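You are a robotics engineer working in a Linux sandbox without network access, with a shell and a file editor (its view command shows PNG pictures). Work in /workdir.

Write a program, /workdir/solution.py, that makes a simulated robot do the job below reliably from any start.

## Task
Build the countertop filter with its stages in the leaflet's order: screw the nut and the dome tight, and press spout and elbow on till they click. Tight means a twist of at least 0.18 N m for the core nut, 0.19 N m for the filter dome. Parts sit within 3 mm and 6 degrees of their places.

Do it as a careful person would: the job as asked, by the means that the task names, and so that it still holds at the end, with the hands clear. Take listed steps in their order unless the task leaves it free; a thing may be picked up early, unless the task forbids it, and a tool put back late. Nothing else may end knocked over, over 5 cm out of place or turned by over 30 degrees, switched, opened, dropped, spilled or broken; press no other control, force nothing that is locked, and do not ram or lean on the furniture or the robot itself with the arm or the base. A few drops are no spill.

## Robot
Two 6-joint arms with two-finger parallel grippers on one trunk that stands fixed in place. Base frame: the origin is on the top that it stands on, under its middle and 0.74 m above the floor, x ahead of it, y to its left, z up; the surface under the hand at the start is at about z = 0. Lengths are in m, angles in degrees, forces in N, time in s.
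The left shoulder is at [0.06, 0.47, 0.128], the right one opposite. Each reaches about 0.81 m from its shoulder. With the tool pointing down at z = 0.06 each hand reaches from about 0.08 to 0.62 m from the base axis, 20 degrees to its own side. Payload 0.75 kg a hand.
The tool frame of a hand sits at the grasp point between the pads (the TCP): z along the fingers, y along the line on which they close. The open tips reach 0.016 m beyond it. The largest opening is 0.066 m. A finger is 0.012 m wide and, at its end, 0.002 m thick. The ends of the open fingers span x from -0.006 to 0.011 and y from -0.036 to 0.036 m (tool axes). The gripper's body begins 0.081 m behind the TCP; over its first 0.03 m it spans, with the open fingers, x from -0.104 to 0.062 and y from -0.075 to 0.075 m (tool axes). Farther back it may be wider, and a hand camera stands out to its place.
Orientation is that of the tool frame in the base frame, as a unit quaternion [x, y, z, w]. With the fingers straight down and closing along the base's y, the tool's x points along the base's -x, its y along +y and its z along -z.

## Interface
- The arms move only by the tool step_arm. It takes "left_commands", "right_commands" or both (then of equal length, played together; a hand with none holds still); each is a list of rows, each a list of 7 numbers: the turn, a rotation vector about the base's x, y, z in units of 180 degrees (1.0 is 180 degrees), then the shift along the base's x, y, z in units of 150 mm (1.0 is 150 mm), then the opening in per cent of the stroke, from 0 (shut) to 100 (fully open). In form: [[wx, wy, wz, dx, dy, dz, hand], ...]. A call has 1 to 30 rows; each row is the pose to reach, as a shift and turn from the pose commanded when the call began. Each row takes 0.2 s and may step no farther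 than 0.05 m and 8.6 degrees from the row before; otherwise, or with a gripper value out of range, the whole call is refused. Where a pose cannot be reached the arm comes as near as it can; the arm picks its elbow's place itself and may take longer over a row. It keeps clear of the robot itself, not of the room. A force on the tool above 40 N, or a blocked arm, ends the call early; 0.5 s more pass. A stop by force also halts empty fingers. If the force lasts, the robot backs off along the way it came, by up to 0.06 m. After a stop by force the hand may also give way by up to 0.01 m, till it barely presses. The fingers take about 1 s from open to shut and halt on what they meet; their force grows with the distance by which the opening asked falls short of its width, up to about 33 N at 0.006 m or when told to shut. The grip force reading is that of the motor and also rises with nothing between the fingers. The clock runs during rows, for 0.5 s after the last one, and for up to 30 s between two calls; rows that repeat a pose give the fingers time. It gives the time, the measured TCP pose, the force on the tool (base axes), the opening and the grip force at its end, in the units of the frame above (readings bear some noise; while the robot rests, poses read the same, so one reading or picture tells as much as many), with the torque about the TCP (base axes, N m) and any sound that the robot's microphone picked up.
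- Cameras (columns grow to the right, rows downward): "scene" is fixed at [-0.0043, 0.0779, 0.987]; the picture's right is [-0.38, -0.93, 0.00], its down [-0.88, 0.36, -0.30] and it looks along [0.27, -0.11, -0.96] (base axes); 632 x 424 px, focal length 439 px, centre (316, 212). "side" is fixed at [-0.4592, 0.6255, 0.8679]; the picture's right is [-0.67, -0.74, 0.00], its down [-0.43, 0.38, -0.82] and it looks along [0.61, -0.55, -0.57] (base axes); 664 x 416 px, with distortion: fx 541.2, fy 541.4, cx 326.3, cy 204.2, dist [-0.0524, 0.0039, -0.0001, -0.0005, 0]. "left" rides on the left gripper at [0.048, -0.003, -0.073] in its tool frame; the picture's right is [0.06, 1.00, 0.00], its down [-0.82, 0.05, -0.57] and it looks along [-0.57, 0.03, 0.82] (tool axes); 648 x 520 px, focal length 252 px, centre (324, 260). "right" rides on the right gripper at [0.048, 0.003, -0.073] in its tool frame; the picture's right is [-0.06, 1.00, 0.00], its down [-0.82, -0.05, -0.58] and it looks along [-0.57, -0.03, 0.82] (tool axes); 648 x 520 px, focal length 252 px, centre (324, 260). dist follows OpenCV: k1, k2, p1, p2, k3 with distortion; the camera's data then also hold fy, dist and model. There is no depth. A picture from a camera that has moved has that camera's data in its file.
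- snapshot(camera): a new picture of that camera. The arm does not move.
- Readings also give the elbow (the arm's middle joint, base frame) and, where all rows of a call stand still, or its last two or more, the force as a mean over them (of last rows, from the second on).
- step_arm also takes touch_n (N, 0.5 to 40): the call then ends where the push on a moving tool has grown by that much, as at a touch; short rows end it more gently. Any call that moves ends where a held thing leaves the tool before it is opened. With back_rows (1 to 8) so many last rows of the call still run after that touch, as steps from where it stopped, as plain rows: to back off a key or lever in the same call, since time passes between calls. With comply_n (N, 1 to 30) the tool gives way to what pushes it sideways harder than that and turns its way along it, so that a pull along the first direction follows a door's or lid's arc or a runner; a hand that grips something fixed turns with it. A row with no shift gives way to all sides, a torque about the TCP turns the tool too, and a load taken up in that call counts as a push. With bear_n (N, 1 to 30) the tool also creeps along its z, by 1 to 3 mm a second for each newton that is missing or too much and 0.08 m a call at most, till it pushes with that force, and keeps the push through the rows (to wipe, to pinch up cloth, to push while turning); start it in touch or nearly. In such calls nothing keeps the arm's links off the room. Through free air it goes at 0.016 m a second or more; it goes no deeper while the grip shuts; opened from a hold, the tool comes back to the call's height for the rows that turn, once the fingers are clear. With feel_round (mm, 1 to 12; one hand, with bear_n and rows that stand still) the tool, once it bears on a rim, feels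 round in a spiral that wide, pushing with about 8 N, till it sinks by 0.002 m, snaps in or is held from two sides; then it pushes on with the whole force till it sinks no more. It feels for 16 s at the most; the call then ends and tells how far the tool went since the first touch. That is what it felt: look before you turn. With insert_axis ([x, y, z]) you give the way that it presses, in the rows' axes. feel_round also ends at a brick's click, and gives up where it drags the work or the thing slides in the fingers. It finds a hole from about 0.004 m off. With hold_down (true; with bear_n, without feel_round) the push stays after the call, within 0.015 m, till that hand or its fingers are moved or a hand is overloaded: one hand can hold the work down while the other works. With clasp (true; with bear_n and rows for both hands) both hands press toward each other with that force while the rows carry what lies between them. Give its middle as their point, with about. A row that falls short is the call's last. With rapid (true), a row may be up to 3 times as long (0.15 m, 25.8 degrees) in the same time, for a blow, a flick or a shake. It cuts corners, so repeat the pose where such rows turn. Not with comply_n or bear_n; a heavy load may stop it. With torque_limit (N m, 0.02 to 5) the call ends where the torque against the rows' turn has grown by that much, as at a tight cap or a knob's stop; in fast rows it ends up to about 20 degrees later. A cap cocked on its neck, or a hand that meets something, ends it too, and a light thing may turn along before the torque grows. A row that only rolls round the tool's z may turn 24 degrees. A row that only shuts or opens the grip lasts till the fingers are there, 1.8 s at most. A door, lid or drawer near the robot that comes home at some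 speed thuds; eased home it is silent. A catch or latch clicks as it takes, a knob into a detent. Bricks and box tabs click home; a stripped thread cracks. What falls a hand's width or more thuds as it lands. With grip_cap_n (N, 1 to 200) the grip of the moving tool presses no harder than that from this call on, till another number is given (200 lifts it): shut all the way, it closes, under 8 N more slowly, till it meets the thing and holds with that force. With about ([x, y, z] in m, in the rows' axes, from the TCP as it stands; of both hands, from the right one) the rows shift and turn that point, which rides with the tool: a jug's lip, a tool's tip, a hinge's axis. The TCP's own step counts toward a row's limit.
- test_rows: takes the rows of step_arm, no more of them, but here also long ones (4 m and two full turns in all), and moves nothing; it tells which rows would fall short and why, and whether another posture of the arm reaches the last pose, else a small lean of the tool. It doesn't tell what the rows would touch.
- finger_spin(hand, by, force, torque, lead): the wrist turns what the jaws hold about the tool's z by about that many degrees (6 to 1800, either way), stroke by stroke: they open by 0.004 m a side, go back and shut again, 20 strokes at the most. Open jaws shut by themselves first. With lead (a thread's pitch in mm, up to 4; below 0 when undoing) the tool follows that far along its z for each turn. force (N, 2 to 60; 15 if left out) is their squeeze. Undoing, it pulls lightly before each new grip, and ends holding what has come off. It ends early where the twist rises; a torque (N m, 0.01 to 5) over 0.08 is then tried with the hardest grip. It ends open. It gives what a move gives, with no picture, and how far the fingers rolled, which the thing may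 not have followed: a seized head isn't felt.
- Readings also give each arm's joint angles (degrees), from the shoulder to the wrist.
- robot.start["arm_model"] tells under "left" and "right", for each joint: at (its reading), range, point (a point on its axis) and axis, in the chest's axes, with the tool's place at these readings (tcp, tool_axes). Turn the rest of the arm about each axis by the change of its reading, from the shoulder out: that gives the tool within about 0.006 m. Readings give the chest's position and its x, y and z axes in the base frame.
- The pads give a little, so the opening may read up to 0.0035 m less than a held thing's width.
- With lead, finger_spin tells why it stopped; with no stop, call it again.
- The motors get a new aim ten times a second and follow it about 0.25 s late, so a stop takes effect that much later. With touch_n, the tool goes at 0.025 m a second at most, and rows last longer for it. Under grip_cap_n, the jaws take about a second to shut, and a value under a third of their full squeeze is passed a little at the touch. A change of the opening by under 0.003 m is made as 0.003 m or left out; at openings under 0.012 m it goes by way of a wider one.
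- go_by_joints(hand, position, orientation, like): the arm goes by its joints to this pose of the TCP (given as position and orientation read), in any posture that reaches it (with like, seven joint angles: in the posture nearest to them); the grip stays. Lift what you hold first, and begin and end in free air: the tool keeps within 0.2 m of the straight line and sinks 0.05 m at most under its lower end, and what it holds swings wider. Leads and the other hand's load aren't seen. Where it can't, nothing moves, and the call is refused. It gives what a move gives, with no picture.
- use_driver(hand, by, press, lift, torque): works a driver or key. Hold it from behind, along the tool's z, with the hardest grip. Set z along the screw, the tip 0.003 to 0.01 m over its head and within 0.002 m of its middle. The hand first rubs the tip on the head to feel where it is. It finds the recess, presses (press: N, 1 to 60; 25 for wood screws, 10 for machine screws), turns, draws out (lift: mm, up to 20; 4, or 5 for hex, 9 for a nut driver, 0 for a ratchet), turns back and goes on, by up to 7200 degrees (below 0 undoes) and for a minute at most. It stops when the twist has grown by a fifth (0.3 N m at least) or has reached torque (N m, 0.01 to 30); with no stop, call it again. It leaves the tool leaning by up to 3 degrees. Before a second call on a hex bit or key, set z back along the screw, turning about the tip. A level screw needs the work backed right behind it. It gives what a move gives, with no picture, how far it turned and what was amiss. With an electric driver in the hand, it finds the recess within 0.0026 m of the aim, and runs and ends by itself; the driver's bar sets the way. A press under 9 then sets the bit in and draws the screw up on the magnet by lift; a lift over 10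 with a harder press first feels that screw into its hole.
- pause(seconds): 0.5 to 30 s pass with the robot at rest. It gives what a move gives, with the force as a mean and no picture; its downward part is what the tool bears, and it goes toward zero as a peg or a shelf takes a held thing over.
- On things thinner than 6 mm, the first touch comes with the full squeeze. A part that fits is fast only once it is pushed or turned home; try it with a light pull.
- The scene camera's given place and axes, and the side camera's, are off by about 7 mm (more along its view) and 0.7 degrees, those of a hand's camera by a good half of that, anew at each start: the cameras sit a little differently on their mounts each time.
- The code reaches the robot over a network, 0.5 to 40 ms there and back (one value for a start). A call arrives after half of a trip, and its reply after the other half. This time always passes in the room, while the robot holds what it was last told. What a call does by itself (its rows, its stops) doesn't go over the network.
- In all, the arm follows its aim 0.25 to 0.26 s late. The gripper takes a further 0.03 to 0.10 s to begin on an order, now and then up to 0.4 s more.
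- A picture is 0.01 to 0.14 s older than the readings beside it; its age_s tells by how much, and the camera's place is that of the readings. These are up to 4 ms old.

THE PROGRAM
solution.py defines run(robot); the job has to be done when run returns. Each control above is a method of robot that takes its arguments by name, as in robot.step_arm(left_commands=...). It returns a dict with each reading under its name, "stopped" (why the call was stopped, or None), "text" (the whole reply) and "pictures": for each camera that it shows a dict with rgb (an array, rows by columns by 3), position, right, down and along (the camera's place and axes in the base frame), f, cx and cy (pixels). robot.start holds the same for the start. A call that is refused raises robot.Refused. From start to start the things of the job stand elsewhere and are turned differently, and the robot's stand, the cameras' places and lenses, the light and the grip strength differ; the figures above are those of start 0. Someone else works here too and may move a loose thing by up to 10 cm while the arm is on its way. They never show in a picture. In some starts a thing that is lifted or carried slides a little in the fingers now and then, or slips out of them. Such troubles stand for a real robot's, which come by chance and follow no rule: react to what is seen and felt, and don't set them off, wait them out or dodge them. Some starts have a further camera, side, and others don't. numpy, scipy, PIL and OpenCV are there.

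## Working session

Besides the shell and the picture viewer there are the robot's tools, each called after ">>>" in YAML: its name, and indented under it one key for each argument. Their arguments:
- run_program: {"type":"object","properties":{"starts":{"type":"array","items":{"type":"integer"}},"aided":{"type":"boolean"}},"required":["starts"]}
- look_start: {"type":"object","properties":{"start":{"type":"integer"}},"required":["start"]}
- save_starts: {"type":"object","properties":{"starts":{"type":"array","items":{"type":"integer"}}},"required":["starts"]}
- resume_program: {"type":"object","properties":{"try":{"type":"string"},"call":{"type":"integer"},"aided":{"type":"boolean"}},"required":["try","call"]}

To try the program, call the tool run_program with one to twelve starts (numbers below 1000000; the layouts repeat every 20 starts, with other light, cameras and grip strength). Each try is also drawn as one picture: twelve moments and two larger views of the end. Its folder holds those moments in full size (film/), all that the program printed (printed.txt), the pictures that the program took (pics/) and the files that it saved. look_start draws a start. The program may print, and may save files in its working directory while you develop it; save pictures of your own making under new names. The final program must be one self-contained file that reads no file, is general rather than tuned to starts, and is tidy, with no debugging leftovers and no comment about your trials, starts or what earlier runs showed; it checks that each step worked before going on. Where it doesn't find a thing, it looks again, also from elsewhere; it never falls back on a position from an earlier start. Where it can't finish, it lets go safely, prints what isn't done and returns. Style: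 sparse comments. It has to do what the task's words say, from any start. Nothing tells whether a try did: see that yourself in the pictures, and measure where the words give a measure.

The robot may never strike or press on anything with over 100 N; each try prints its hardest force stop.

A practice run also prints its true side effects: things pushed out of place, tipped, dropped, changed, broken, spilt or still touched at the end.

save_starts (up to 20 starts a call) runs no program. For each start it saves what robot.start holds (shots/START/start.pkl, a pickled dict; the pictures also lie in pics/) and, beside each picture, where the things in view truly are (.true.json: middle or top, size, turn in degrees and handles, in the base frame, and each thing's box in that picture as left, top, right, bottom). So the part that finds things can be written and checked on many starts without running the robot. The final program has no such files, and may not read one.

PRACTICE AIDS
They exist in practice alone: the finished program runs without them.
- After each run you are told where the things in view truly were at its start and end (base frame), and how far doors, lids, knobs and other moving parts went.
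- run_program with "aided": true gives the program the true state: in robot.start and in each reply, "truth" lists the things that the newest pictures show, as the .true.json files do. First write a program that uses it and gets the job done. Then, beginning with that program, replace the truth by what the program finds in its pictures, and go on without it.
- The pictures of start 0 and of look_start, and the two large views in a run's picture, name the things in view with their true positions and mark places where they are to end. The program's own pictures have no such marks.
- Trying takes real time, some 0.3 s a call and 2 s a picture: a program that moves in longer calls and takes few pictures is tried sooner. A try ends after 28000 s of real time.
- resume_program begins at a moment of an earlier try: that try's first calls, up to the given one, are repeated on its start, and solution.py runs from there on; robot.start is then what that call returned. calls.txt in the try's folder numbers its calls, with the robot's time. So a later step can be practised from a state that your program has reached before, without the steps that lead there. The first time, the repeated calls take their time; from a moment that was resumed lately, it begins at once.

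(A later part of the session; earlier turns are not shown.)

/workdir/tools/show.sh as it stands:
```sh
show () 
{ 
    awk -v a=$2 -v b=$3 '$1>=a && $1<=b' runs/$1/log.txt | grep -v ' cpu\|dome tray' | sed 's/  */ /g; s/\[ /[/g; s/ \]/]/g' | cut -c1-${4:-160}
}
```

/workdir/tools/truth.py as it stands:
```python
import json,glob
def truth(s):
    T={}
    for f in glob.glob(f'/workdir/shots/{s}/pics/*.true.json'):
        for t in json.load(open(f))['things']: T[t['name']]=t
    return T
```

>>> run_program:
  starts: [324,315,321]

```text
start 324: the program ran to its end; ended at 1462 s after 956 calls; force stops 0; side effects: none; picture: runs/050_start324/film.png
truly, at the start (base frame, m): filter base middle [0.355, -0.043, 0.082], turned 96.0 degrees; core seal middle [0.298, 0.195, 0.014], turned 89.0 degrees; sediment stage middle [0.347, 0.13, 0.014], turned 89.0 degrees; alloy stage middle [0.259, 0.261, 0.014], turned 89.0 degrees; carbon stage middle [0.418, 0.193, 0.014], turned 89.0 degrees; mineral stage middle [0.257, 0.131, 0.014], turned 89.0 degrees; stone stage middle [0.349, 0.26, 0.014], turned 89.0 degrees; pressure plate middle [0.235, -0.239, 0.016], turned 83.0 degrees; core nut middle [0.228, -0.304, 0.011], turned -97.0 degrees; filter dome middle [0.388, -0.273, 0.086], turned -97.0 degrees; spout middle [0.347, -0.379, 0.075], turned -97.0 degrees; inlet elbow middle [0.255, -0.374, 0.021], turned -97.0 degrees; stage tray middle [0.343, 0.195, 0.007], turned -91.0 degrees; dome tray middle [0.312, -0.314, 0.016], turned -97.0 degrees; red tea towel middle [0.336, 0.425, 0.022], its own corners [[0.377, 0.407, 0.001], [0.431, 0.338, 0.044], [0.276, 0.401, 0.001], [0.337, 0.542, 0.001]], 21% lying open; countertop filter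 leaflet middle [0.595, -0.055, 0.133], turned -90.0 degrees
truly, at the end (base frame, m): filter base middle [0.351, -0.045, 0.082], turned 96.0 degrees; core seal middle [0.352, -0.044, 0.04], turned 168.0 degrees; sediment stage middle [0.352, -0.045, 0.052], turned -170.0 degrees; alloy stage middle [0.352, -0.044, 0.072], turned -164.0 degrees; carbon stage middle [0.352, -0.044, 0.092], turned -47.0 degrees; mineral stage middle [0.352, -0.045, 0.112], turned -136.0 degrees; stone stage middle [0.352, -0.044, 0.132], turned -165.0 degrees; pressure plate middle [0.352, -0.044, 0.146], turned 100.0 degrees; core nut middle [0.351, -0.045, 0.157], turned -98.0 degrees; filter dome middle [0.351, -0.045, 0.106], turned -6.0 degrees; spout middle [0.391, 0.022, 0.102], turned 97.0 degrees; inlet elbow middle [0.339, -0.117, 0.047], turned 96.0 degrees; red tea towel middle [0.336, 0.425, 0.022], its own corners [[0.377, 0.407, 0.001], [0.431, 0.338, 0.044], [0.276, 0.401, 0.001], [0.337, 0.542, 0.001]], 21% lying open; dome tray middle [0.312, -0.315, 0.016], turned -97.0 degrees; stage tray middle [0.343, 0.195, 0.007], turned -91.0 degrees

start 315: the program ran to its end; ended at 1130 s after 746 calls; force stops 0; side effects: none; picture: runs/050_start315/film.png
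truly, at the start (base frame, m): filter base middle [0.291, -0.082, 0.082], turned 159.0 degrees; core seal middle [0.292, 0.173, 0.014], turned 94.0 degrees; sediment stage middle [0.347, 0.112, 0.014], turned 94.0 degrees; alloy stage middle [0.248, 0.235, 0.014], turned 94.0 degrees; carbon stage middle [0.412, 0.182, 0.014], turned 94.0 degrees; mineral stage middle [0.257, 0.106, 0.014], turned 94.0 degrees; stone stage middle [0.338, 0.242, 0.014], turned 94.0 degrees; pressure plate middle [0.215, -0.242, 0.016], turned 90.0 degrees; core nut middle [0.215, -0.307, 0.011], turned -90.0 degrees; filter dome middle [0.37, -0.257, 0.086], turned -90.0 degrees; spout middle [0.342, -0.367, 0.075], turned -90.0 degrees; inlet elbow middle [0.25, -0.373, 0.021], turned -90.0 degrees; stage tray middle [0.337, 0.176, 0.007], turned -86.0 degrees; dome tray middle [0.3, -0.307, 0.016], turned -90.0 degrees; countertop filter leaflet middle [0.595, -0.055, 0.133], turned -90.0 degrees; red tea towel middle [0.336, 0.425, 0.022], its own corners [[0.376, 0.407, 0.001], [0.431, 0.338, 0.044], [0.276, 0.401, 0.001], [0.336, 0.542, 0.001]], 21% lying open
truly, at the end (base frame, m): filter base middle [0.289, -0.084, 0.082], turned 161.0 degrees; core seal middle [0.289, -0.083, 0.04], turned -19.0 degrees; sediment stage middle [0.289, -0.083, 0.052], turned -25.0 degrees; alloy stage middle [0.289, -0.083, 0.072], turned -35.0 degrees; carbon stage middle [0.289, -0.084, 0.092], turned -45.0 degrees; mineral stage middle [0.289, -0.084, 0.112], turned -35.0 degrees; stone stage middle [0.289, -0.084, 0.132], turned -54.0 degrees; pressure plate middle [0.289, -0.083, 0.146], turned 92.0 degrees; core nut middle [0.289, -0.084, 0.157], turned -105.0 degrees; filter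 dome middle [0.289, -0.084, 0.106], turned 9.0 degrees; spout middle [0.246, -0.02, 0.102], turned 160.0 degrees; inlet elbow middle [0.35, -0.126, 0.047], turned 162.0 degrees; red tea towel middle [0.336, 0.425, 0.022], its own corners [[0.376, 0.407, 0.001], [0.431, 0.338, 0.044], [0.276, 0.401, 0.001], [0.336, 0.542, 0.001]], 21% lying open; dome tray middle [0.298, -0.308, 0.016], turned -90.0 degrees; stage tray middle [0.337, 0.176, 0.007], turned -86.0 degrees

start 321: the program ran to its end; ended at 1063 s after 673 calls; force stops 0; side effects: none; picture: runs/050_start321/film.png
truly, at the start (base frame, m): filter base middle [0.337, -0.115, 0.082], turned -154.0 degrees; core seal middle [0.285, 0.145, 0.014], turned 90.0 degrees; sediment stage middle [0.335, 0.08, 0.014], turned 90.0 degrees; alloy stage middle [0.245, 0.21, 0.014], turned 90.0 degrees; carbon stage middle [0.405, 0.145, 0.014], turned 90.0 degrees; mineral stage middle [0.245, 0.08, 0.014], turned 90.0 degrees; stone stage middle [0.335, 0.21, 0.014], turned 90.0 degrees; pressure plate middle [0.23, -0.3, 0.016], turned 95.0 degrees; core nut middle [0.236, -0.365, 0.011], turned -85.0 degrees; filter dome middle [0.385, -0.3, 0.086], turned -85.0 degrees; spout middle [0.368, -0.413, 0.075], turned -84.0 degrees; inlet elbow middle [0.277, -0.427, 0.021], turned -85.0 degrees; stage tray middle [0.33, 0.145, 0.007], turned -90.0 degrees; red tea towel middle [0.336, 0.375, 0.022], its own corners [[0.376, 0.357, 0.001], [0.431, 0.288, 0.044], [0.276, 0.351, 0.001], [0.336, 0.492, 0.001]], 21% lying open; countertop filter leaflet middle [0.587, -0.102, 0.133], turned -91.0 degrees; dome tray middle [0.32, -0.357, 0.016], turned -85.0 degrees
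truly, at the end (base frame, m): filter base middle [0.338, -0.115, 0.082], turned -157.0 degrees; core seal middle [0.338, -0.115, 0.04], turned -162.0 degrees; sediment stage middle [0.338, -0.115, 0.052], turned -179.0 degrees; alloy stage middle [0.338, -0.116, 0.072], turned -173.0 degrees; carbon stage middle [0.338, -0.116, 0.092], turned -42.0 degrees; mineral stage middle [0.337, -0.115, 0.112], turned -151.0 degrees; stone stage middle [0.338, -0.116, 0.132], turned -173.0 degrees; pressure plate middle [0.338, -0.115, 0.146], turned 92.0 degrees; core nut middle [0.338, -0.115, 0.157], turned 46.0 degrees; filter dome middle [0.338, -0.115, 0.106], turned -13.0 degrees; spout middle [0.263, -0.098, 0.102], turned -156.0 degrees; inlet elbow middle [0.411, -0.106, 0.047], turned -158.0 degrees; red tea towel middle [0.336, 0.375, 0.022], its own corners [[0.376, 0.357, 0.001], [0.431, 0.288, 0.044], [0.276, 0.351, 0.001], [0.336, 0.492, 0.001]], 21% lying open; dome tray middle [0.327, -0.356, 0.016], turned -84.0 degrees
```

```bash
cd /workdir; for s in 324 315 321; do echo == $s; grep "TROUBLE\|missed\|=====" runs/050_start$s/log.txt | sed 's/  */ /g' | cut -c1-70 | tr '\n' ';'; echo; done; cat runs/049_start324/pics/059_left.json; cat tools/dev.py
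```

```text
== 324
 18 45.3 ===== core seal; 54 90.2 ===== core seal above; 68 105.5 missed [-0.34 -0.66] next [0. 0.5];112 161.0 ===== sediment stage;151 212.1 ===== sediment stage above;159 223.7 missed [0.23 1.15] next [ 0. -0.5];180 247.5 ===== alloy stage;198 279.6 ===== alloy stage above;215 301.1 ===== carbon stage;262 361.2 ===== carbon stage above;270 372.5 missed [0.63 0.29] next [-0.5 0. ];286 390.8 ===== mineral stage;324 440.6 ===== mineral stage above;332 451.9 missed [ 0.87 -0.33] next [-0.5 0. ];351 472.7 ===== stone stage;383 517.2 ===== stone stage above;392 530.1 missed [-0.45 -0.42] next [0.5 0. ];432 598.7 ===== pressure plate;451 628.4 ===== pressure plate above;464 644.9 ===== core nut;493 682.0 ===== core nut above;611 864.8 ===== core nut snug;629 889.6 ===== filter dome;653 928.6 ===== filter dome above;662 946.4 missed [0.54 0.58] next [-0.5 -0.5];674 960.7 missed [-1.14 0.33] next [ 0. -1.];760 1082.5 ===== filter dome snug;776 1105.7 ===== spout;816 1198.7 ===== spout above;820 1207.9 missed [0.74 0.94] next [-0.5 -0.5];840 1242.2 ===== spout loose;862 1288.7 ===== inlet elbow;872 1307.3 TROUBLE the fingers are held up above the inlet elbow;878 1316.0 ===== inlet elbow;910 1382.6 ===== inlet elbow above;911 1388.6 missed [ 0.7 -3.28] next [0. 0.];925 1407.8 missed [ 1.03 -0.05] next [-0.5 0. ];941 1430.7 ===== inlet elbow loose;
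== 315
 18 44.5 ===== core seal; 34 72.5 ===== core seal above; 99 142.9 ===== sediment stage;119 175.4 ===== sediment stage above;136 196.4 ===== alloy stage;163 237.3 ===== alloy stage above;180 258.4 ===== carbon stage;203 294.4 ===== carbon stage above;220 315.5 ===== mineral stage;237 348.0 ===== mineral stage above;252 366.6 ===== stone stage;272 402.5 ===== stone stage above;306 462.5 ===== pressure plate;328 491.4 ===== pressure plate above;341 507.2 ===== core nut;363 535.5 ===== core nut above;364 537.8 missed [-0.14 0.48] next [ 0. -0.5];488 721.0 ===== core nut snug;502 740.3 ===== filter dome;532 779.0 ===== filter dome above;607 886.4 ===== filter dome snug;626 910.5 ===== spout;651 965.3 ===== spout above;654 970.6 missed [-1.7 -0.25] next [0.5 0. ];664 982.0 missed [ 0.66 -0.07] next [0. 0.5];683 1006.6 ===== spout loose;702 1039.0 ===== inlet elbow;722 1079.1 ===== inlet elbow above;731 1095.5 ===== inlet elbow loose;
== 321
 12 32.8 ===== core seal; 32 64.2 ===== core seal above; 68 107.1 ===== sediment stage; 88 138.2 ===== sediment stage above;106 160.3 ===== alloy stage;125 191.8 ===== alloy stage above;142 212.4 ===== carbon stage;161 243.9 ===== carbon stage above;176 262.6 ===== mineral stage;200 299.5 ===== mineral stage above;216 319.2 ===== stone stage;232 347.9 ===== stone stage above;267 410.0 ===== pressure plate;280 429.9 ===== pressure plate above;293 445.1 ===== core nut;310 475.6 ===== core nut above;419 643.5 ===== core nut snug;435 663.0 ===== filter dome;456 692.4 ===== filter dome above;533 803.5 ===== filter dome snug;551 827.9 ===== spout;576 877.0 ===== spout above;591 899.6 ===== spout loose;610 941.9 ===== spout loose;626 967.8 ===== inlet elbow;647 1016.6 ===== inlet elbow above;657 1029.2 ===== inlet elbow loose;
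{"position": [0.3478, 0.0341, 0.1904], "right": [0.9991, 0.0297, 0.0293], "down": [-0.0191, -0.3009, 0.9534], "along": [0.0371, -0.9532, -0.3001], "f": 252.4, "cx": 324.0, "cy": 260.0, "age_s": 0.019}import glob,pickle,json,time,sys,os
for _f in sorted(glob.glob('/workdir/'+os.environ.get('SRC','src')+'/[1-9]_*.py')): exec(compile(open(_f).read(),_f,'exec'))
exec(open("/workdir/src/0_dev.txt").read()); DEV['out']=os.environ.get('OUT','/workdir/v'); os.makedirs(DEV['out'],exist_ok=True)
exec(open('/workdir/tools/truth.py').read())
def draw(v,shape=None,pose=None,fit=None,sc=2,crop=None,pad=25,size=None):
    im=np.clip(v.image[...,::-1],0,255).astype(np.uint8); im=im.copy(); im[~v.free]//=2
    if fit is not None and id(v) in getattr(fit,'marks',{}): px,off,g=fit.marks[id(v)]; good=(np.abs(off)<1)&(g>0.034)
    elif shape is not None:
        P,a,seen=outline(shape.edges,inverse(v.place)@pose); px=v.pixels(P)[seen]; good=np.ones(len(px),bool)
    else: px=np.zeros((0,2)); good=[]
    H,W=v.free.shape
    if crop=='auto':
        crop=(0,0,W,H) if not len(px) else (int(np.clip(px[:,0].min()-pad,0,W-10)),int(np.clip(px[:,1].min()-pad,0,H-10)),int(np.clip(px[:,0].max()+pad,10,W)),int(np.clip(px[:,1].max()+pad,10,H)))
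    if crop is None: crop=(0,0,W,H)
    im=im[crop[1]:crop[3],crop[0]:crop[2]]
    if size: sc=size/max(im.shape[:2])
    im=cv2.resize(im,None,fx=sc,fy=sc,interpolation=cv2.INTER_CUBIC)
    for p,gd in zip(px,good): cv2.circle(im,tuple(map(int,((p-crop[:2]+0.5)*sc-0.5).round())),1,(0,255,0) if gd else (0,0,255),-1)
    return im
def grid(ims,cols,out='/workdir/v/a.png',labels=None):
    h=max(i.shape[0] for i in ims); w=max(i.shape[1] for i in ims)
    M=np.zeros(((len(ims)+cols-1)//cols*h,cols*w,3),np.uint8)
    for k,i in enumerate(ims):
        M[k//cols*h:k//cols*h+i.shape[0],k%cols*w:k%cols*w+i.shape[1]]=i
        if labels: cv2.putText(M,str(labels[k]),(k%cols*w+2,k//cols*h+12),0,0.42,(0,255,255),1)
    cv2.imwrite(out,M)
def loadlog(d): return pickle.load(open(d+'/log.pkl','rb'))
def calls(d):
    out=[]
    with open(d+'/calls.pkl','rb') as f:
        while True:
            try: out.append(pickle.load(f))
            except EOFError: return out
def decode(r):
    r=dict(r)
    if 'pictures' in r: r['pictures']={c:dict(p,rgb=cv2.imdecode(p['rgb'],1)) for c,p in r['pictures'].items()}
    return r
class Fake:
    class Refused(Exception): pass
    def __init__(s,start): s.start=start
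class Replay:
    class Refused(Exception): pass
    class End(BaseException): pass
    def __init__(s,d):
        s.L=calls(d); s.start=decode(s.L[0][2]); s.i=0
    def __getattr__(s,name):
        def call(**k):
            s.i+=1; DEV['n']=s.i
            if s.i>=len(s.L): raise Replay.End()
            if s.L[s.i][0]!=name: print('mismatch',s.i,name,s.L[s.i][0]); raise Replay.End()
            return decode(s.L[s.i][2])
        return call
def replay(d,f=None):
    os.system('rm -rf /workdir/v/log.txt /workdir/v/fits'); import traceback
    try: (f or run)(Replay(d))
    except (Exception,Replay.End):
        tb=sys.exc_info()[2]; traceback.print_exc(limit=-1); fr=[]
        while tb: fr.append(tb.tb_frame); tb=tb.tb_next
        return {x.f_code.co_name:x.f_locals for x in fr}
def scatter(series,title='',size=(400,300)):
    im=np.full((size[1],size[0],3),255,np.uint8); X_=np.concatenate([s[0] for s in series]); Y_=np.concatenate([s[1] for s in series])
    x0,x1,y0,y1=X_.min(),X_.max(),Y_.min(),Y_.max(); f=lambda x,y:(int(10+(x-x0)/(x1-x0+1e-9)*(size[0]-20)),int(size[1]-10-(y-y0)/(y1-y0+1e-9)*(size[1]-40)))
    cv2.line(im,f(0,y0),f(0,y1),(200,200,200)); cv2.line(im,f(x0,0),f(x1,0),(200,200,200))
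    for s,c in zip(series,[(200,0,0),(0,0,220),(0,150,0),(0,150,200),(150,0,150)]):
        for x,y in zip(*s): cv2.circle(im,f(x,y),2,c,-1)
    cv2.putText(im,'%s x[%.2f,%.2f] y[%.2f,%.2f]'%(title,x0,x1,y0,y1),(2,14),0,0.42,(0,0,0),1); return im
def viewat(d,ck,i,side,off=0):
    L=calls(d); job,_=restore(None,ck); a=job.arms[side]
    j=i-off-1
    while side+'_opening' not in L[j][2]: j-=1
    a.read(L[j][2])
    class R:
        def snapshot(s,camera): return decode(L[i-off][2])
    a.robot=R(); return job,a,a.look()
```

```bash
cd /workdir && . tools/show.sh; show 050_start324 0 111 170
```

```text
 0 0.0 travel left [200. 460. 288.] margin 49.5 [153.42 74.46] 16
 1 4.1 travel right [200. -460. 288.] margin 4.0 [187.95 25.] 17
 3 8.3 base [360.93 -47.04 0.] 95.81 [0.78, 0.64, 0.42] [0.03 -0.04 0.07]
 3 8.3 filter dome [398. -277.]
 3 8.3 sediment stage [353. 128.]
 3 8.3 alloy stage [263. 257.]
 3 8.3 carbon stage [422. 191.]
 3 8.3 mineral stage [263. 128.]
 3 8.3 stone stage [353. 254.]
 3 8.3 inlet elbow [260. -373.]
 3 8.3 core seal [302. 191.]
 3 8.3 core nut [236. -310.]
 3 8.3 pressure plate [242. -244.]
 4 8.3 mount q 0.99 n 84 c 1.00 [-1.53 -1.34 97.56] tilt [0.08 -32.71] yaw -85.5 [6.79 1.04 -8.16]
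 4 8.3 travel left [325.55 10.04 242.18] margin 47.2 [72.2 88.54] 22
 6 23.9 base q 0.93 n 220 c 0.44 [369.35 -49.55 1.96] tilt [-3.69 0.05] yaw 94.3
 6 23.9 calibrated left [-0.08 -0.14 -0.01 2.98 1.95 1.17] [-0.07 0.06 -0.17] [18.1 1.04 0.] 94.85 misfit [0.23]
 6 23.9 cast [0.06 -0.04 0.]
 6 23.9 travel left [336.07 4. 224.75] margin 33.1 [86.54 58.09] 11
 8 27.6 base q 0.94 n 240 c 0.50 [359.6 -48.05 -0.19] tilt [0.09 0.22] yaw 94.9
 8 27.6 calibrated left [-0.09 -0.19 -0.02 3.18 2.1 -0.1] [0.88 -0.36 -0.16] [20.97 0.7 0.] 93.59 misfit [0.63 0.56]
 8 27.6 cast [0.06 -0.04 0.03]
 8 27.6 travel left [328.8 -3.37 225.48] margin 32.2 [57.18 58.36] 20
 10 33.0 base q 0.95 n 241 c 0.49 [361.08 -46. -0.18] tilt [0.09 -0.38] yaw 93.7
 10 33.0 calibrated left [-0.08 -0.17 -0.02 2.91 1.92 1.28] [1.18 -0.77 -0.17] [18.83 0.46 0.] 95.01 misfit [0.6 1.18 0.89]
 10 33.0 cast [0.06 -0.04 0.]
 10 33.0 travel left [276.77 -26.2 180.2] margin 29.5 [63.49 67.05] 9
 12 36.2 base q 0.90 n 247 c 0.60 [361.75 -47.15 0.32] tilt [-0.11 -0.02] yaw 95.2
 12 36.2 calibrated left [-0.08 -0.15 0.13 2.95 1.69 1.24] [1.2 -0.77 -0.95] [18.79 1.01 0.] 95.00 misfit [0.71 1.47 0.6 0.45]
 12 36.2 cast [0.06 -0.04 0.02]
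 12 36.2 travel left [381.9 36.32 180.63] margin 30.8 [65.19 67.41] 12
 14 40.1 base q 0.93 n 225 c 0.39 [360.51 -47.74 -0.34] tilt [-0.01 0.23] yaw 95.0
 14 40.1 calibrated left [-0.08 -0.08 0.09 2.95 1.67 1.25] [1.19 -0.77 -1.45] [18.84 1.18 0.] 95.01 misfit [0.81 1.41 0.67 0.39 1.09]
 14 40.1 cast [0.06 -0.04 0.]
 14 40.1 travel left [325.13 12.91 145.07] margin 28.0 [68.96 60.54] 8
 16 43.2 base q 0.92 n 235 c 0.55 [360.79 -47.06 0.31] tilt [-0.02 0.09] yaw 95.1
 16 43.2 calibrated left [-0.08 -0.08 0.1 2.95 1.69 1.23] [1.22 -0.76 -1.55] [18.99 0.94 0.] 95.02 misfit [0.77 1.34 0.81 0.43 1.09 0.79]
 16 43.2 cast [0.06 -0.04 0.]
 16 43.2 travel left [326.32 10.15 179.4] margin 31.5 [56.9 59.68] 3
 18 45.3 base q 0.91 n 221 c 0.56 [361.02 -47.17 -0.13] tilt [-0.1 0.1] yaw 95.0
 18 45.3 calibrated left [-0.08 -0.07 0.1 2.95 1.7 1.24] [1.22 -0.76 -1.64] [19.03 0.87 0.] 95.03 misfit [0.78 1.3 0.88 0.46 1.05 0.73 0.59]
 18 45.3 cast [0.06 -0.04 0.]
 18 45.3 ===== core seal
 18 45.3 travel left [268.56 227.42 190.77] margin 34.8 [59.78 127.61] 9
 20 48.8 spot sediment stage q 0.87 n 128 c 0.77 [354.39 126.12 5.38] tilt [-0.16 0.24] yaw 0.0
 20 48.8 spot alloy stage q 0.79 n 106 c 0.69 [267.84 257.7 6.84] tilt [-0.38 0.28] yaw 0.0
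 20 48.8 spot carbon stage q 0.86 n 102 c 0.67 [427.7 188.67 3.85] tilt [0.1 -0.08] yaw 0.0
 20 48.8 spot mineral stage q 0.77 n 128 c 0.69 [264.65 127.27 4.48] tilt [0.02 0.22] yaw -0.0
 20 48.8 spot stone stage q 0.77 n 125 c 0.74 [357.92 255.56 5.98] tilt [-0.32 0.03] yaw 0.0
 20 48.8 spot core seal q 0.83 n 81 c 0.76 [306.83 191.3 11.53] tilt [0.07 -0.06] yaw 0.0
 20 48.8 plan core seal [0 19] 0.00 5.58
 20 48.8 travel left [310.34 191.92 45.66] margin 4.0 [129.27 18.98] 21
 22 55.7 core seal q 0.97 n 74 c 0.51 [307.32 191.56 11.81] tilt [0.14 0.24] yaw -0.0 moved [0.49 0.25 0.28]
 25 59.0 settle 3 [-0.28 -0.13 -2.78] [0.09 0.14 0.03]
 25 59.0 lower 16.78 push 0.6 [-0.28 -0.13] [0.09 0.14 0.03] [6.7 -5.4 -2.9] 60.00
 26 60.3 lower 9.76 push 1.3 [0.45 -0.96] [-0.03 0.03 -0.35] [1.5 -1. 2.8] 60.00
 27 61.7 lower 1.27 push -0.7 [0.97 0.1] [-0.12 -0.33 0.01] [-4.9 4. 2.1] 60.00
 28 62.6 lower 0.24 push -0.1 [-0.19 1.58] [-0.01 0.05 0.07] [-5.9 4.9 1.9] 60.00
 31 65.5 settle 3 [-0.14 -0.18 -1.65] [0.42 -0.02 0.17]
 32 66.7 gripped 36.00 27.00
 33 68.0 travel left [360.64 -22.05 193.28] margin 4.0 [31.23 15.] 20
 35 72.9 held q 0.88 n 76 c 0.41 [1.05 0.27 -1.8] tilt [-0.26 0.1] yaw 0.1 turned [-0.1 -0.26 0.08]
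 35 72.9 base q 0.95 n 136 c 0.37 [360.75 -47.11 -0.22] tilt [0.01 0.09] yaw 95.1 moved [-0.18 -0.07 -0.23]
 35 72.9 misplaced [17.74 182.09 1.15]
 37 75.7 settle 2 [-0.57 0.4 0.97] [-0.01 -0.27 -0.14]
 38 75.7 held q 0.92 n 76 c 0.37 [-0.08 -0.04 0.14] tilt [-0.01 0.] yaw 0.0 turned [-0. -0.01 0.]
 38 75.7 base q 0.89 n 123 c 0.31 [360.57 -47.31 -0.32] tilt [0.01 0.06] yaw 95.0 moved [-0.22 -0.49 -0.1]
 38 75.7 misplaced [2.11 168.55 0.24]
 39 77.3 settle 1 [-0.51 -0.58 1.73] [-0.28 -0.4 -0.27]
 40 77.3 held q 0.91 n 76 c 0.41 [-0.03 0.02 0.09] tilt [-0.14 -0.02] yaw -0.0 turned [0.02 -0.14 -0.02]
 40 77.3 base q 0.92 n 123 c 0.33 [360.6 -47.22 -0.18] tilt [-0.03 0.1] yaw 95.0 moved [0. -0.08 0.14]
 40 77.3 misplaced [1.23 167.78 0.47]
 46 83.7 settle 5 [-0.06 0.57 1.22] [0.14 0.11 0.05]
 47 83.7 held q 0.91 n 76 c 0.42 [0. -0.01 -0.04] tilt [0.07 0.03] yaw 0.0 turned [-0.03 0.07 0.03]
 47 83.7 base q 0.89 n 124 c 0.32 [360.4 -47.42 -0.27] tilt [-0. 0.04] yaw 95.1 moved [-0.12 -0.49 -0.09]
 47 83.7 misplaced [1.51 168.57 0.23]
 53 90.2 settle 5 [2.52 0.04 0.94] [0.05 0.09 -0.12]
 54 90.2 held q 0.89 n 76 c 0.40 [-0.01 0. -0.01] tilt [0.07 0.01] yaw 0.0 turned [-0.01 0.07 0.01]
 54 90.2 base q 0.93 n 125 c 0.36 [360.54 -47.5 -0.23] tilt [0.01 0.06] yaw 95.1 moved [0.15 -0.21 0.04]
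 54 90.2 misplaced [2.68 168.55 0.14]
 54 90.2 ===== core seal above
 59 95.9 settle 5 [0.03 0. 0.01] [-0.17 -0.17 -0.03]
 60 95.9 held q 0.91 n 76 c 0.35 [0.11 -0.01 -0.16] tilt [0.08 -0.04] yaw -0.0 turned [0.04 0.08 -0.03]
 60 95.9 base q 0.91 n 120 c 0.31 [360.64 -47.25 -0.51] tilt [-0.03 0.12] yaw 95.1 moved [0.07 0.09 -0.28]
 60 95.9 misplaced [1.56 153.63 0.25]
 61 97.5 settle 1 [0.04 -0.25 -0.07] [-0.4 -0.36 0.03]
 62 97.5 held q 0.86 n 76 c 0.39 [0.15 -0. -0.3] tilt [0.16 -0.03] yaw -0.0 turned [0.03 0.16 -0.02]
 62 97.5 base q 0.93 n 122 c 0.33 [360.61 -47.39 -0.42] tilt [-0.01 0.05] yaw 95.1 moved [0.06 -0.46 0.09]
 62 97.5 misplaced [0.49 153.59 0.61]
 62 97.5 lower 8.61 push 0.2 [-0.23 0.58] [-0.5 -0.35 -0.08] [7. -9. -1.8] 36.00
 63 99.5 lower 6.32 push 0.7 [-0.51 -2.31] [0.24 0.06 0.07] [7.8 -11.6 0.1] 36.00
 64 100.9 lower 4.38 push 0.9 [1.98 -0.18] [0.11 -0.05 0.01] [-7.1 9. 0.1] 36.00
 65 102.2 lower 4.00 push 0.8 [0.88 0.14] [0.05 0.19 0.45] [-8.3 14.3 0.8] 36.00
 66 103.6 lower 2.63 push 1.1 [0.43 0.48] [0.55 -0.49 -0.53] [-0.4 2.8 10.9] 36.00
 67 104.5 lower 1.78 push 5.0 [0.42 0.62] [0.21 0.3 -0.23] [-5.5 7. 10.2] 36.00
 68 105.5 lower 1.61 push 4.2 [0.44 0.52] [0.04 0.44 0.16] [-8.6 11.4 7.] 36.00
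 68 105.5 missed [-0.34 -0.66] next [0. 0.5]
 71 108.2 (wide search, near had 0.52)
 71 108.2 held q 0.84 n 76 c 0.31 [-0.84 -0.06 1.23] tilt [14.25 2.83] yaw 1.9 turned [-2.59 14.45 2.14]
 71 108.2 base q 0.90 n 133 c 0.34 [360.65 -47.37 -0.37] tilt [-0.02 0.11] yaw 95.0 moved [0.08 -0.11 0.06]
 71 108.2 misplaced [3.09 148.8 15.16]
 74 113.0 settle 3 [-0.26 -0.06 -1.07] [-0.23 0.14 -0.06]
 74 113.0 lower 8.68 push 0.1 [-0.26 -0.06] [-0.23 0.14 -0.06] [-6.8 7.1 -0.2] 36.00
 75 114.3 lower 6.47 push 0.8 [-1.12 0.37] [-0.09 0.18 0.18] [-0.2 -0.2 3.1] 36.00
 76 115.7 lower 3.19 push 1.2 [-1.13 0.22] [0.19 -0.14 0.04] [0.4 -0.4 3.5] 36.00
 77 116.9 lower 2.61 push 1.1 [-0.92 0.25] [0.63 -0.21 -0.31] [2.8 0.5 6.6] 36.00
 78 118.0 lower 2.10 push 1.2 [-0.37 0.13] [0.27 -0.11 -0.45] [0.4 1.5 5.1] 36.00
 79 119.2 lower 0.87 push 5.2 [0.26 0.29] [-0.17 0.87 0.61] [-3.1 5. 6.2] 36.00
 80 120.1 lower 0.76 push 4.4 [0.37 0.2] [-0.19 0.51 0.25] [2.9 -5.4 7.] 36.00
 80 120.1 lower 11.76 push 4.4 [0.37 0.2] [-0.19 0.51 0.25] [2.9 -5.4 7.] 36.00
 81 121.5 lower 11.66 push 7.1 [0.32 0.22] [0.09 0.26 0.28] [0.1 0.7 12.8] 36.00
 82 122.6 lower 10.35 push 11.1 [0.16 -0.14] [0.28 -0.2 0.05] [-1.1 2.5 12.6] 36.00
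 83 124.0 lower 7.99 push 12.8 [-0. 0.48] [0.41 -0.02 0.21] [2.4 -1.8 17.3] 36.00
 84 125.2 lower 2.56 push 15.0 [0.23 -0.31] [-0.37 -0.2 0.21] [-0.7 -1.3 17.] 36.00
 85 126.3 lower -2.30 push 13.9 [0.35 -0.27] [-0.44 -0.35 0.07] [1.7 -0.8 18.6] 36.00
 85 126.3 lower 93.70 push 13.9 [0.35 -0.27] [-0.44 -0.35 0.07] [1.7 -0.8 18.6] 36.00
 86 127.7 lower 84.25 push 14.1 [0.26 -0.16] [0.04 0.15 0.2] [2.1 -2.6 17.5] 36.00
 87 129.0 lower 73.96 push 13.8 [0.26 -0.26] [-0.04 0.05 0.1] [2.4 -1.5 18.3] 36.00
 88 130.4 lower 64.47 push 14.0 [0.25 0.03] [0. 0.07 0.04] [2.4 -2.2 18.] 36.00
 89 131.8 lower 55.37 push 14.3 [0.27 0.12] [-0.07 -0.02 -0.05] [2.2 -2.3 17.] 36.00
 90 133.1 lower 43.83 push 13.2 [0.22 0.43] [-0.09 0. 0.06] [1.3 -1.2 18.8] 36.00
 91 134.5 lower 34.27 push 13.5 [-0.01 0.63] [-0.04 0.1 0.14] [1.6 -2.9 17.7] 36.00
 92 135.8 lower 24.98 push 13.8 [0.43 0.15] [0.08 0.13 -0.11] [1.7 -2.1 16.8] 36.00
 93 137.2 lower 14.72 push 13.5 [0.49 0.35] [0.05 0.09 -0.14] [1.1 -1.3 18.] 36.00
 94 138.6 lower 6.36 push 14.2 [0.27 0.25] [0.1 0.27 0.09] [0.5 -0.8 18.2] 36.00
 95 139.9 lower 6.11 push 17.1 [0.37 0.17] [0.39 0.68 0.32] [-0.6 2.5 22.6] 35.70
 99 144.2 base q 0.94 n 181 c 0.47 [360.23 -47.47 0.22] tilt [0.03 0.25] yaw 95.0 moved [-0.38 -0.89 0.59]
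 99 144.2 seated q 0.85 n 78 c 0.37 [360.74 -47.7 43.97] tilt [-1.07 0.37] yaw 95.0 off [0.51 -0.23 5.75] [-0.37 -1.07 0.]
 99 144.2 press 43.75 lean -0.4 aim -0.96
101 147.4 settle 2 [-0.41 0.57 0.01] [-0.04 0.15 -0.16]
102 148.6 lower 18.69 push -0.1 [-0.22 1.35] [0.03 0.17 -0.34] [-5.2 7.8 0.9] 21.70
103 149.9 lower 11.04 push 2.0 [-0.28 1.25] [0.44 0.18 0.14] [0.3 -1. 5.7] 21.50
104 151.3 lower 9.74 push 4.6 [-0.59 1.69] [1.14 0.2 -0.32] [-1.4 1.1 13.5] 21.50
105 152.4 lower 9.73 push 9.2 [-0.61 1.96] [0.65 -0.11 -0.46] [-2. 2.2 10.7] 21.50
106 153.6 lower 9.23 push 13.6 [-0.18 2.64] [0.49 -0.32 -0.56] [-3.3 4.3 15.1] 21.70
107 154.7 lower 9.05 push 18.2 [0.42 1.05] [0.31 -0.23 -0.33] [3.2 -5.9 14.9] 21.70
108 155.9 lower 6.34 push 21.2 [1.39 0.14] [0.16 -0.23 -0.35] [-1.1 -0.1 16.8] 21.70
109 157.3 lower 4.39 push 23.2 [1.23 0.03] [0.44 -0.64 -0.3] [-2.2 5.7 34.7] 21.70
```

```bash
cd /workdir && awk '$1>=675 && $1<=865 {printf "%s:%s%s ", $1,$2,($4=="snapshot"?"S":"")}' runs/049_start321/calls.txt; echo; . tools/show.sh; show 050_start321 626 680 150; ls runs/050_start321/*.pkl runs/050_start315/*.pkl | grep elbow
```

```text
675:1023.0 676:1024.1 677:1025.0 678:1025.9 679:1027.6 680:1032.3 681:1032.3S 682:1043.2 683:1043.2S 684:1053.6 685:1059.6 686:1059.6S 687:1063.7 688:1065.0 689:1066.1 690:1067.4 691:1068.5 692:1069.4 693:1071.1 694:1072.0 695:1078.0 696:1078.0S 697:1090.1 698:1090.1S 699:1102.6 700:1106.7 701:1106.7S 702:1109.4 703:1110.7 704:1112.0 705:1113.3 706:1114.6 707:1115.7 708:1116.7 709:1117.6 710:1118.5 711:1119.6 712:1121.3 713:1126.0 714:1126.1S 715:1137.9 716:1138.0S 717:1152.1 718:1156.2 719:1156.2S 720:1158.9 721:1160.2 722:1161.5 723:1162.8 724:1164.1 725:1165.1 726:1166.1 727:1167.2 728:1168.1 729:1169.0 730:1169.9 731:1170.8 732:1172.5 733:1177.3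 734:1177.3S 735:1188.9 736:1188.9S 737:1199.0 738:1203.1 739:1203.1S 740:1205.6 741:1206.9 742:1208.2 743:1209.5 744:1210.8 745:1211.9 746:1212.8 747:1213.9 748:1214.8 749:1215.8 750:1217.9 751:1222.9 752:1222.9S 753:1234.8 754:1239.1 755:1239.1S 756:1241.4 757:1242.3 758:1242.4S 759:1244.5 760:1244.5S 761:1247.0 762:1248.3 763:1249.2 764:1250.8 765:1250.8S 766:1253.1 767:1254.0 768:1255.3 769:1256.6 770:1258.0 771:1258.8 772:1260.4 773:1260.4S 774:1262.6 775:1263.9 776:1265.2 777:1266.5 778:1267.4 779:1268.5 780:1270.0 781:1270.0S 782:1272.3 783:1273.3 784:1274.6 785:1275.9 786:1276.8 787:1277.9 788:1279.5 789:1279.5S 790:1281.7 791:1282.8 792:1283.7 793:1285.0 794:1286.3 795:1287.6 796:1288.5 797:1289.6 798:1291.1 799:1291.1S 800:1293.4 801:1294.3 802:1295.2 803:1296.5 804:1297.9 805:1299.0 806:1300.1 807:1301.4 808:1303.0 809:1303.0S 810:1305.2 811:1306.1 812:1307.4 813:1308.7 814:1309.8 815:1310.9 816:1312.4 817:1312.4S 818:1314.7 819:1315.8 820:1316.7 821:1317.6 822:1318.5 823:1320.2 824:1326.2 825:1331.7 826:1332.8 827:1334.1 828:1335.4 829:1336.3 830:1337.2 831:1338.1 832:1339.2 833:1340.1 834:1341.5 835:1342.8 836:1344.1 837:1345.2 838:1346.3 839:1347.4 840:1348.5 841:1349.4 842:1350.7 843:1352.0 844:1353.4 845:1354.3 846:1355.2 847:1356.3 848:1357.4 849:1358.3 850:1359.6 851:1360.9 852:1362.2 853:1363.1 854:1364.2 855:1365.4 856:1366.3 857:1367.6 858:1368.9 859:1370.2 860:1371.5 861:1372.8 862:1373.7 863:1374.8 864:1376.6 865:1380.3 
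626 967.8 base q 0.79 n 506 c 0.17 [328.73 -127.87 0.85] tilt [-0.55 0.14] yaw -157.4 moved [0.63 0. 0.24]
626 967.8 seated q 0.87 n 119 c 0.49 [263.83 -133.25 30.34] tilt [-0.39 -0.08] yaw -156.9 off [0.02 0.03 0.09] [0.08 -0.39 0.45]
626 967.8 ===== inlet elbow
626 967.8 detour 0.03
626 967.8 travel right [214.51 -457.17 202.16] margin 4.0 [15.94 14.08] 31
629 980.0 spot inlet elbow q 0.93 n 91 c 0.59 [272.2 -448.35 3.12] tilt [0.06 0.01] yaw -85.3
629 980.0 plan inlet elbow [82] 1.50 10.19
629 980.0 travel right [270.49 -427.69 62.89] margin 0.5 [14.62 25.52] 23
631 989.1 inlet elbow q 0.87 n 119 c 0.54 [273.27 -447.77 3.9] tilt [-0.39 -0.18] yaw -84.3 moved [1.07 0.58 0.78]
632 990.5 settle 1 [0.44 0.43 -3.24] [0.2 -0.23 -0.04]
632 990.5 lower 21.70 push -1.0 [0.44 0.43] [0.2 -0.23 -0.04] [-0.3 -1.9 2.1] 42.00
633 991.8 lower 15.09 push 1.5 [0.11 -0.17] [0.18 -0. 0.21] [1. -0.8 3.] 42.00
634 993.1 lower 8.34 push 0.4 [-0.28 0.31] [-0.01 0.25 -0.12] [-0.3 1.2 3.2] 42.00
635 994.4 lower 0.54 push -2.6 [-0.29 0.09] [-0.02 0.15 0.18] [-0.3 1.1 3.1] 42.00
635 994.4 settle 0 [-0.29 0.09 -0.54] [-0.02 0.15 0.18]
636 995.5 gripped 17.40 33.10
637 996.8 travel right [412.23 -114.74 92.24] margin 1.6 [26.58 14.41] 52
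640 1009.1 held q 0.86 n 118 c 0.47 [-0.5 0.05 -0.03] tilt [0.25 0.49] yaw 0.1 turned [-0.49 0.25 0.13]
640 1009.1 base q 0.79 n 252 c 0.17 [327.24 -129.8 -1.57] tilt [-0.17 -0.14] yaw -156.9 moved [-1.49 -1.92 -2.42]
640 1009.1 misplaced [3.95 60.43 0.57]
643 1013.3 settle 3 [0.28 -0.53 1.44] [-0.09 0.37 -0.04]
644 1013.3 held q 0.85 n 117 c 0.49 [-0.54 0.05 -0.13] tilt [0.36 0.47] yaw 0.2 turned [-0.47 0.36 0.18]
644 1013.3 base q 0.93 n 253 c 0.18 [329.11 -128.38 0.05] tilt [0.21 -0.21] yaw -156.8 moved [2.05 1.55 1.62]
644 1013.3 misplaced [2.31 45.92 0.53]
646 1016.6 settle 2 [-0.09 0.15 -0.01] [0.02 -0.2 0.]
647 1016.6 held q 0.85 n 117 c 0.49 [-0.49 0.06 -0.1] tilt [0.15 0.41] yaw 0.4 turned [-0.41 0.15 0.44]
647 1016.6 base q 0.88 n 247 c 0.19 [329.31 -128.06 0.07] tilt [0.36 -0.11] yaw -157.2 moved [0.03 0.5 0.01]
647 1016.6 misplaced [0.49 49.22 0.35]
647 1016.6 ===== inlet elbow above
647 1016.6 lower 17.71 push -0.0 [0.23 0.14] [0.27 -0.21 -0.26] [-12.8 -11.8 -2.2] 17.40
648 1019.5 lower 12.94 push -0.6 [-0.33 -0.12] [0.4 -0.26 0.01] [13.1 12.3 0.5] 17.40
649 1020.8 lower 8.28 push -0.5 [0.2 0.24] [0.03 -0.11 0.12] [14.8 13.8 0.6] 17.40
650 1022.1 lower 5.25 push 0.4 [-0.67 0.17] [-0.23 -0.05 0.03] [9.7 10. -0.8] 17.40
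651 1023.4 lower 1.39 push -0.4 [-0.27 0.38] [0.08 0.13 -0.04] [11.5 10. -0.3] 17.40
652 1024.3 lower 0.16 push -0.5 [0.05 0.4] [-0.13 0.11 0.11] [14.5 13.8 0.6] 17.40
653 1024.3 held q 0.90 n 118 c 0.49 [-0.6 0.06 -0.25] tilt [0.24 0.29] yaw 0.2 turned [-0.28 0.24 0.21]
653 1024.3 base q 0.86 n 229 c 0.19 [329.4 -128.08 0.38] tilt [-0. -0.02] yaw -156.8 moved [-0.22 0.07 0.32]
653 1024.3 misplaced [0.73 31.07 0.41]
657 1029.2 base q 0.69 n 453 c 0.14 [334.13 -123.9 2.26] tilt [0.15 -0.41] yaw -157.0 moved [4.73 4.2 1.88]
657 1029.2 seated q 0.85 n 117 c 0.60 [400.26 -117.63 36.57] tilt [-0.52 -0.18] yaw -157.4 off [1.25 0.41 4.91] [0.18 -0.52 -0.47]
657 1029.2 askew 0.47
657 1029.2 ===== inlet elbow loose
657 1029.2 come to inlet elbow right [1.19 8.88]
657 1029.2 travel right [415.86 -126.47 129.35] margin 3.0 [4.85 22.1] 10
659 1038.0 base q 0.82 n 351 c 0.24 [329.26 -128.61 0.38] tilt [-0.32 -0.14] yaw -157.1 moved [-4.87 -4.71 -1.88]
659 1038.0 seated q 0.84 n 111 c 0.58 [393.79 -123.02 31.05] tilt [0.12 -0.24] yaw -157.2 off [-0.37 -0.05 1.27] [0.24 0.12 -0.04]
662 1043.2 settle 2 [0.03 -0.76 -0.06] [-0.14 0.45 0.08]
662 1043.2 lower 15.06 push -0.6 [0.03 -0.76] [-0.14 0.45 0.08] [10.6 8.9 -1.5] 6.60
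663 1044.5 lower 11.81 push 0.5 [2.07 0.44] [-0.2 -0.01 -0.2] [-2.1 -0.3 1.3] 6.60
664 1045.8 lower 8.31 push 3.3 [-1.38 0.13] [-0.13 -0.05 0.15] [-9.2 -6.9 -0.2] 6.60
665 1047.1 lower 7.80 push 5.7 [-1.59 -0.46] [-0.1 0.19 0.02] [6.3 3.2 9.] 6.60
666 1048.4 lower 7.71 push 10.8 [-0.68 0.24] [-0.1 0.3 -0.08] [7.1 5.4 5.8] 6.60
667 1049.5 lower 7.19 push 15.5 [-0.45 0.03] [-0.17 0.19 0.28] [-1.6 -3.5 13.5] 6.60
668 1050.7 lower 7.28 push 20.5 [-1.05 -0.47] [-0.28 0.1 0.41] [-3. -4.8 18.] 6.60
669 1051.8 >> step_arm ['heard: snap']
669 1051.8 lower 5.79 push 24.3 [-1.04 -0.37] [-0.17 0.07 0.38] [4.7 1.4 25.7] 6.60
672 1055.6 base q 0.81 n 496 c 0.17 [329. -128.66 -0.03] tilt [-0.28 -0.12] yaw -157.1 moved [-0.26 -0.05 -0.41]
672 1055.6 seated q 0.86 n 112 c 0.56 [393.8 -122.91 29.25] tilt [0.32 -0.09] yaw -157.3 off [-0.1 0.06 -0.12] [0.09 0.32 -0.18]
672 1055.6 travel right [200. -459.9 288.] margin 4.0 [23.41 25.1] 26
runs/050_start315/ck_702_inlet_elbow.pkl
runs/050_start315/ck_722_inlet_elbow_above.pkl
runs/050_start315/ck_731_inlet_elbow_loose.pkl
runs/050_start321/ck_626_inlet_elbow.pkl
runs/050_start321/ck_647_inlet_elbow_above.pkl
runs/050_start321/ck_657_inlet_elbow_loose.pkl
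```

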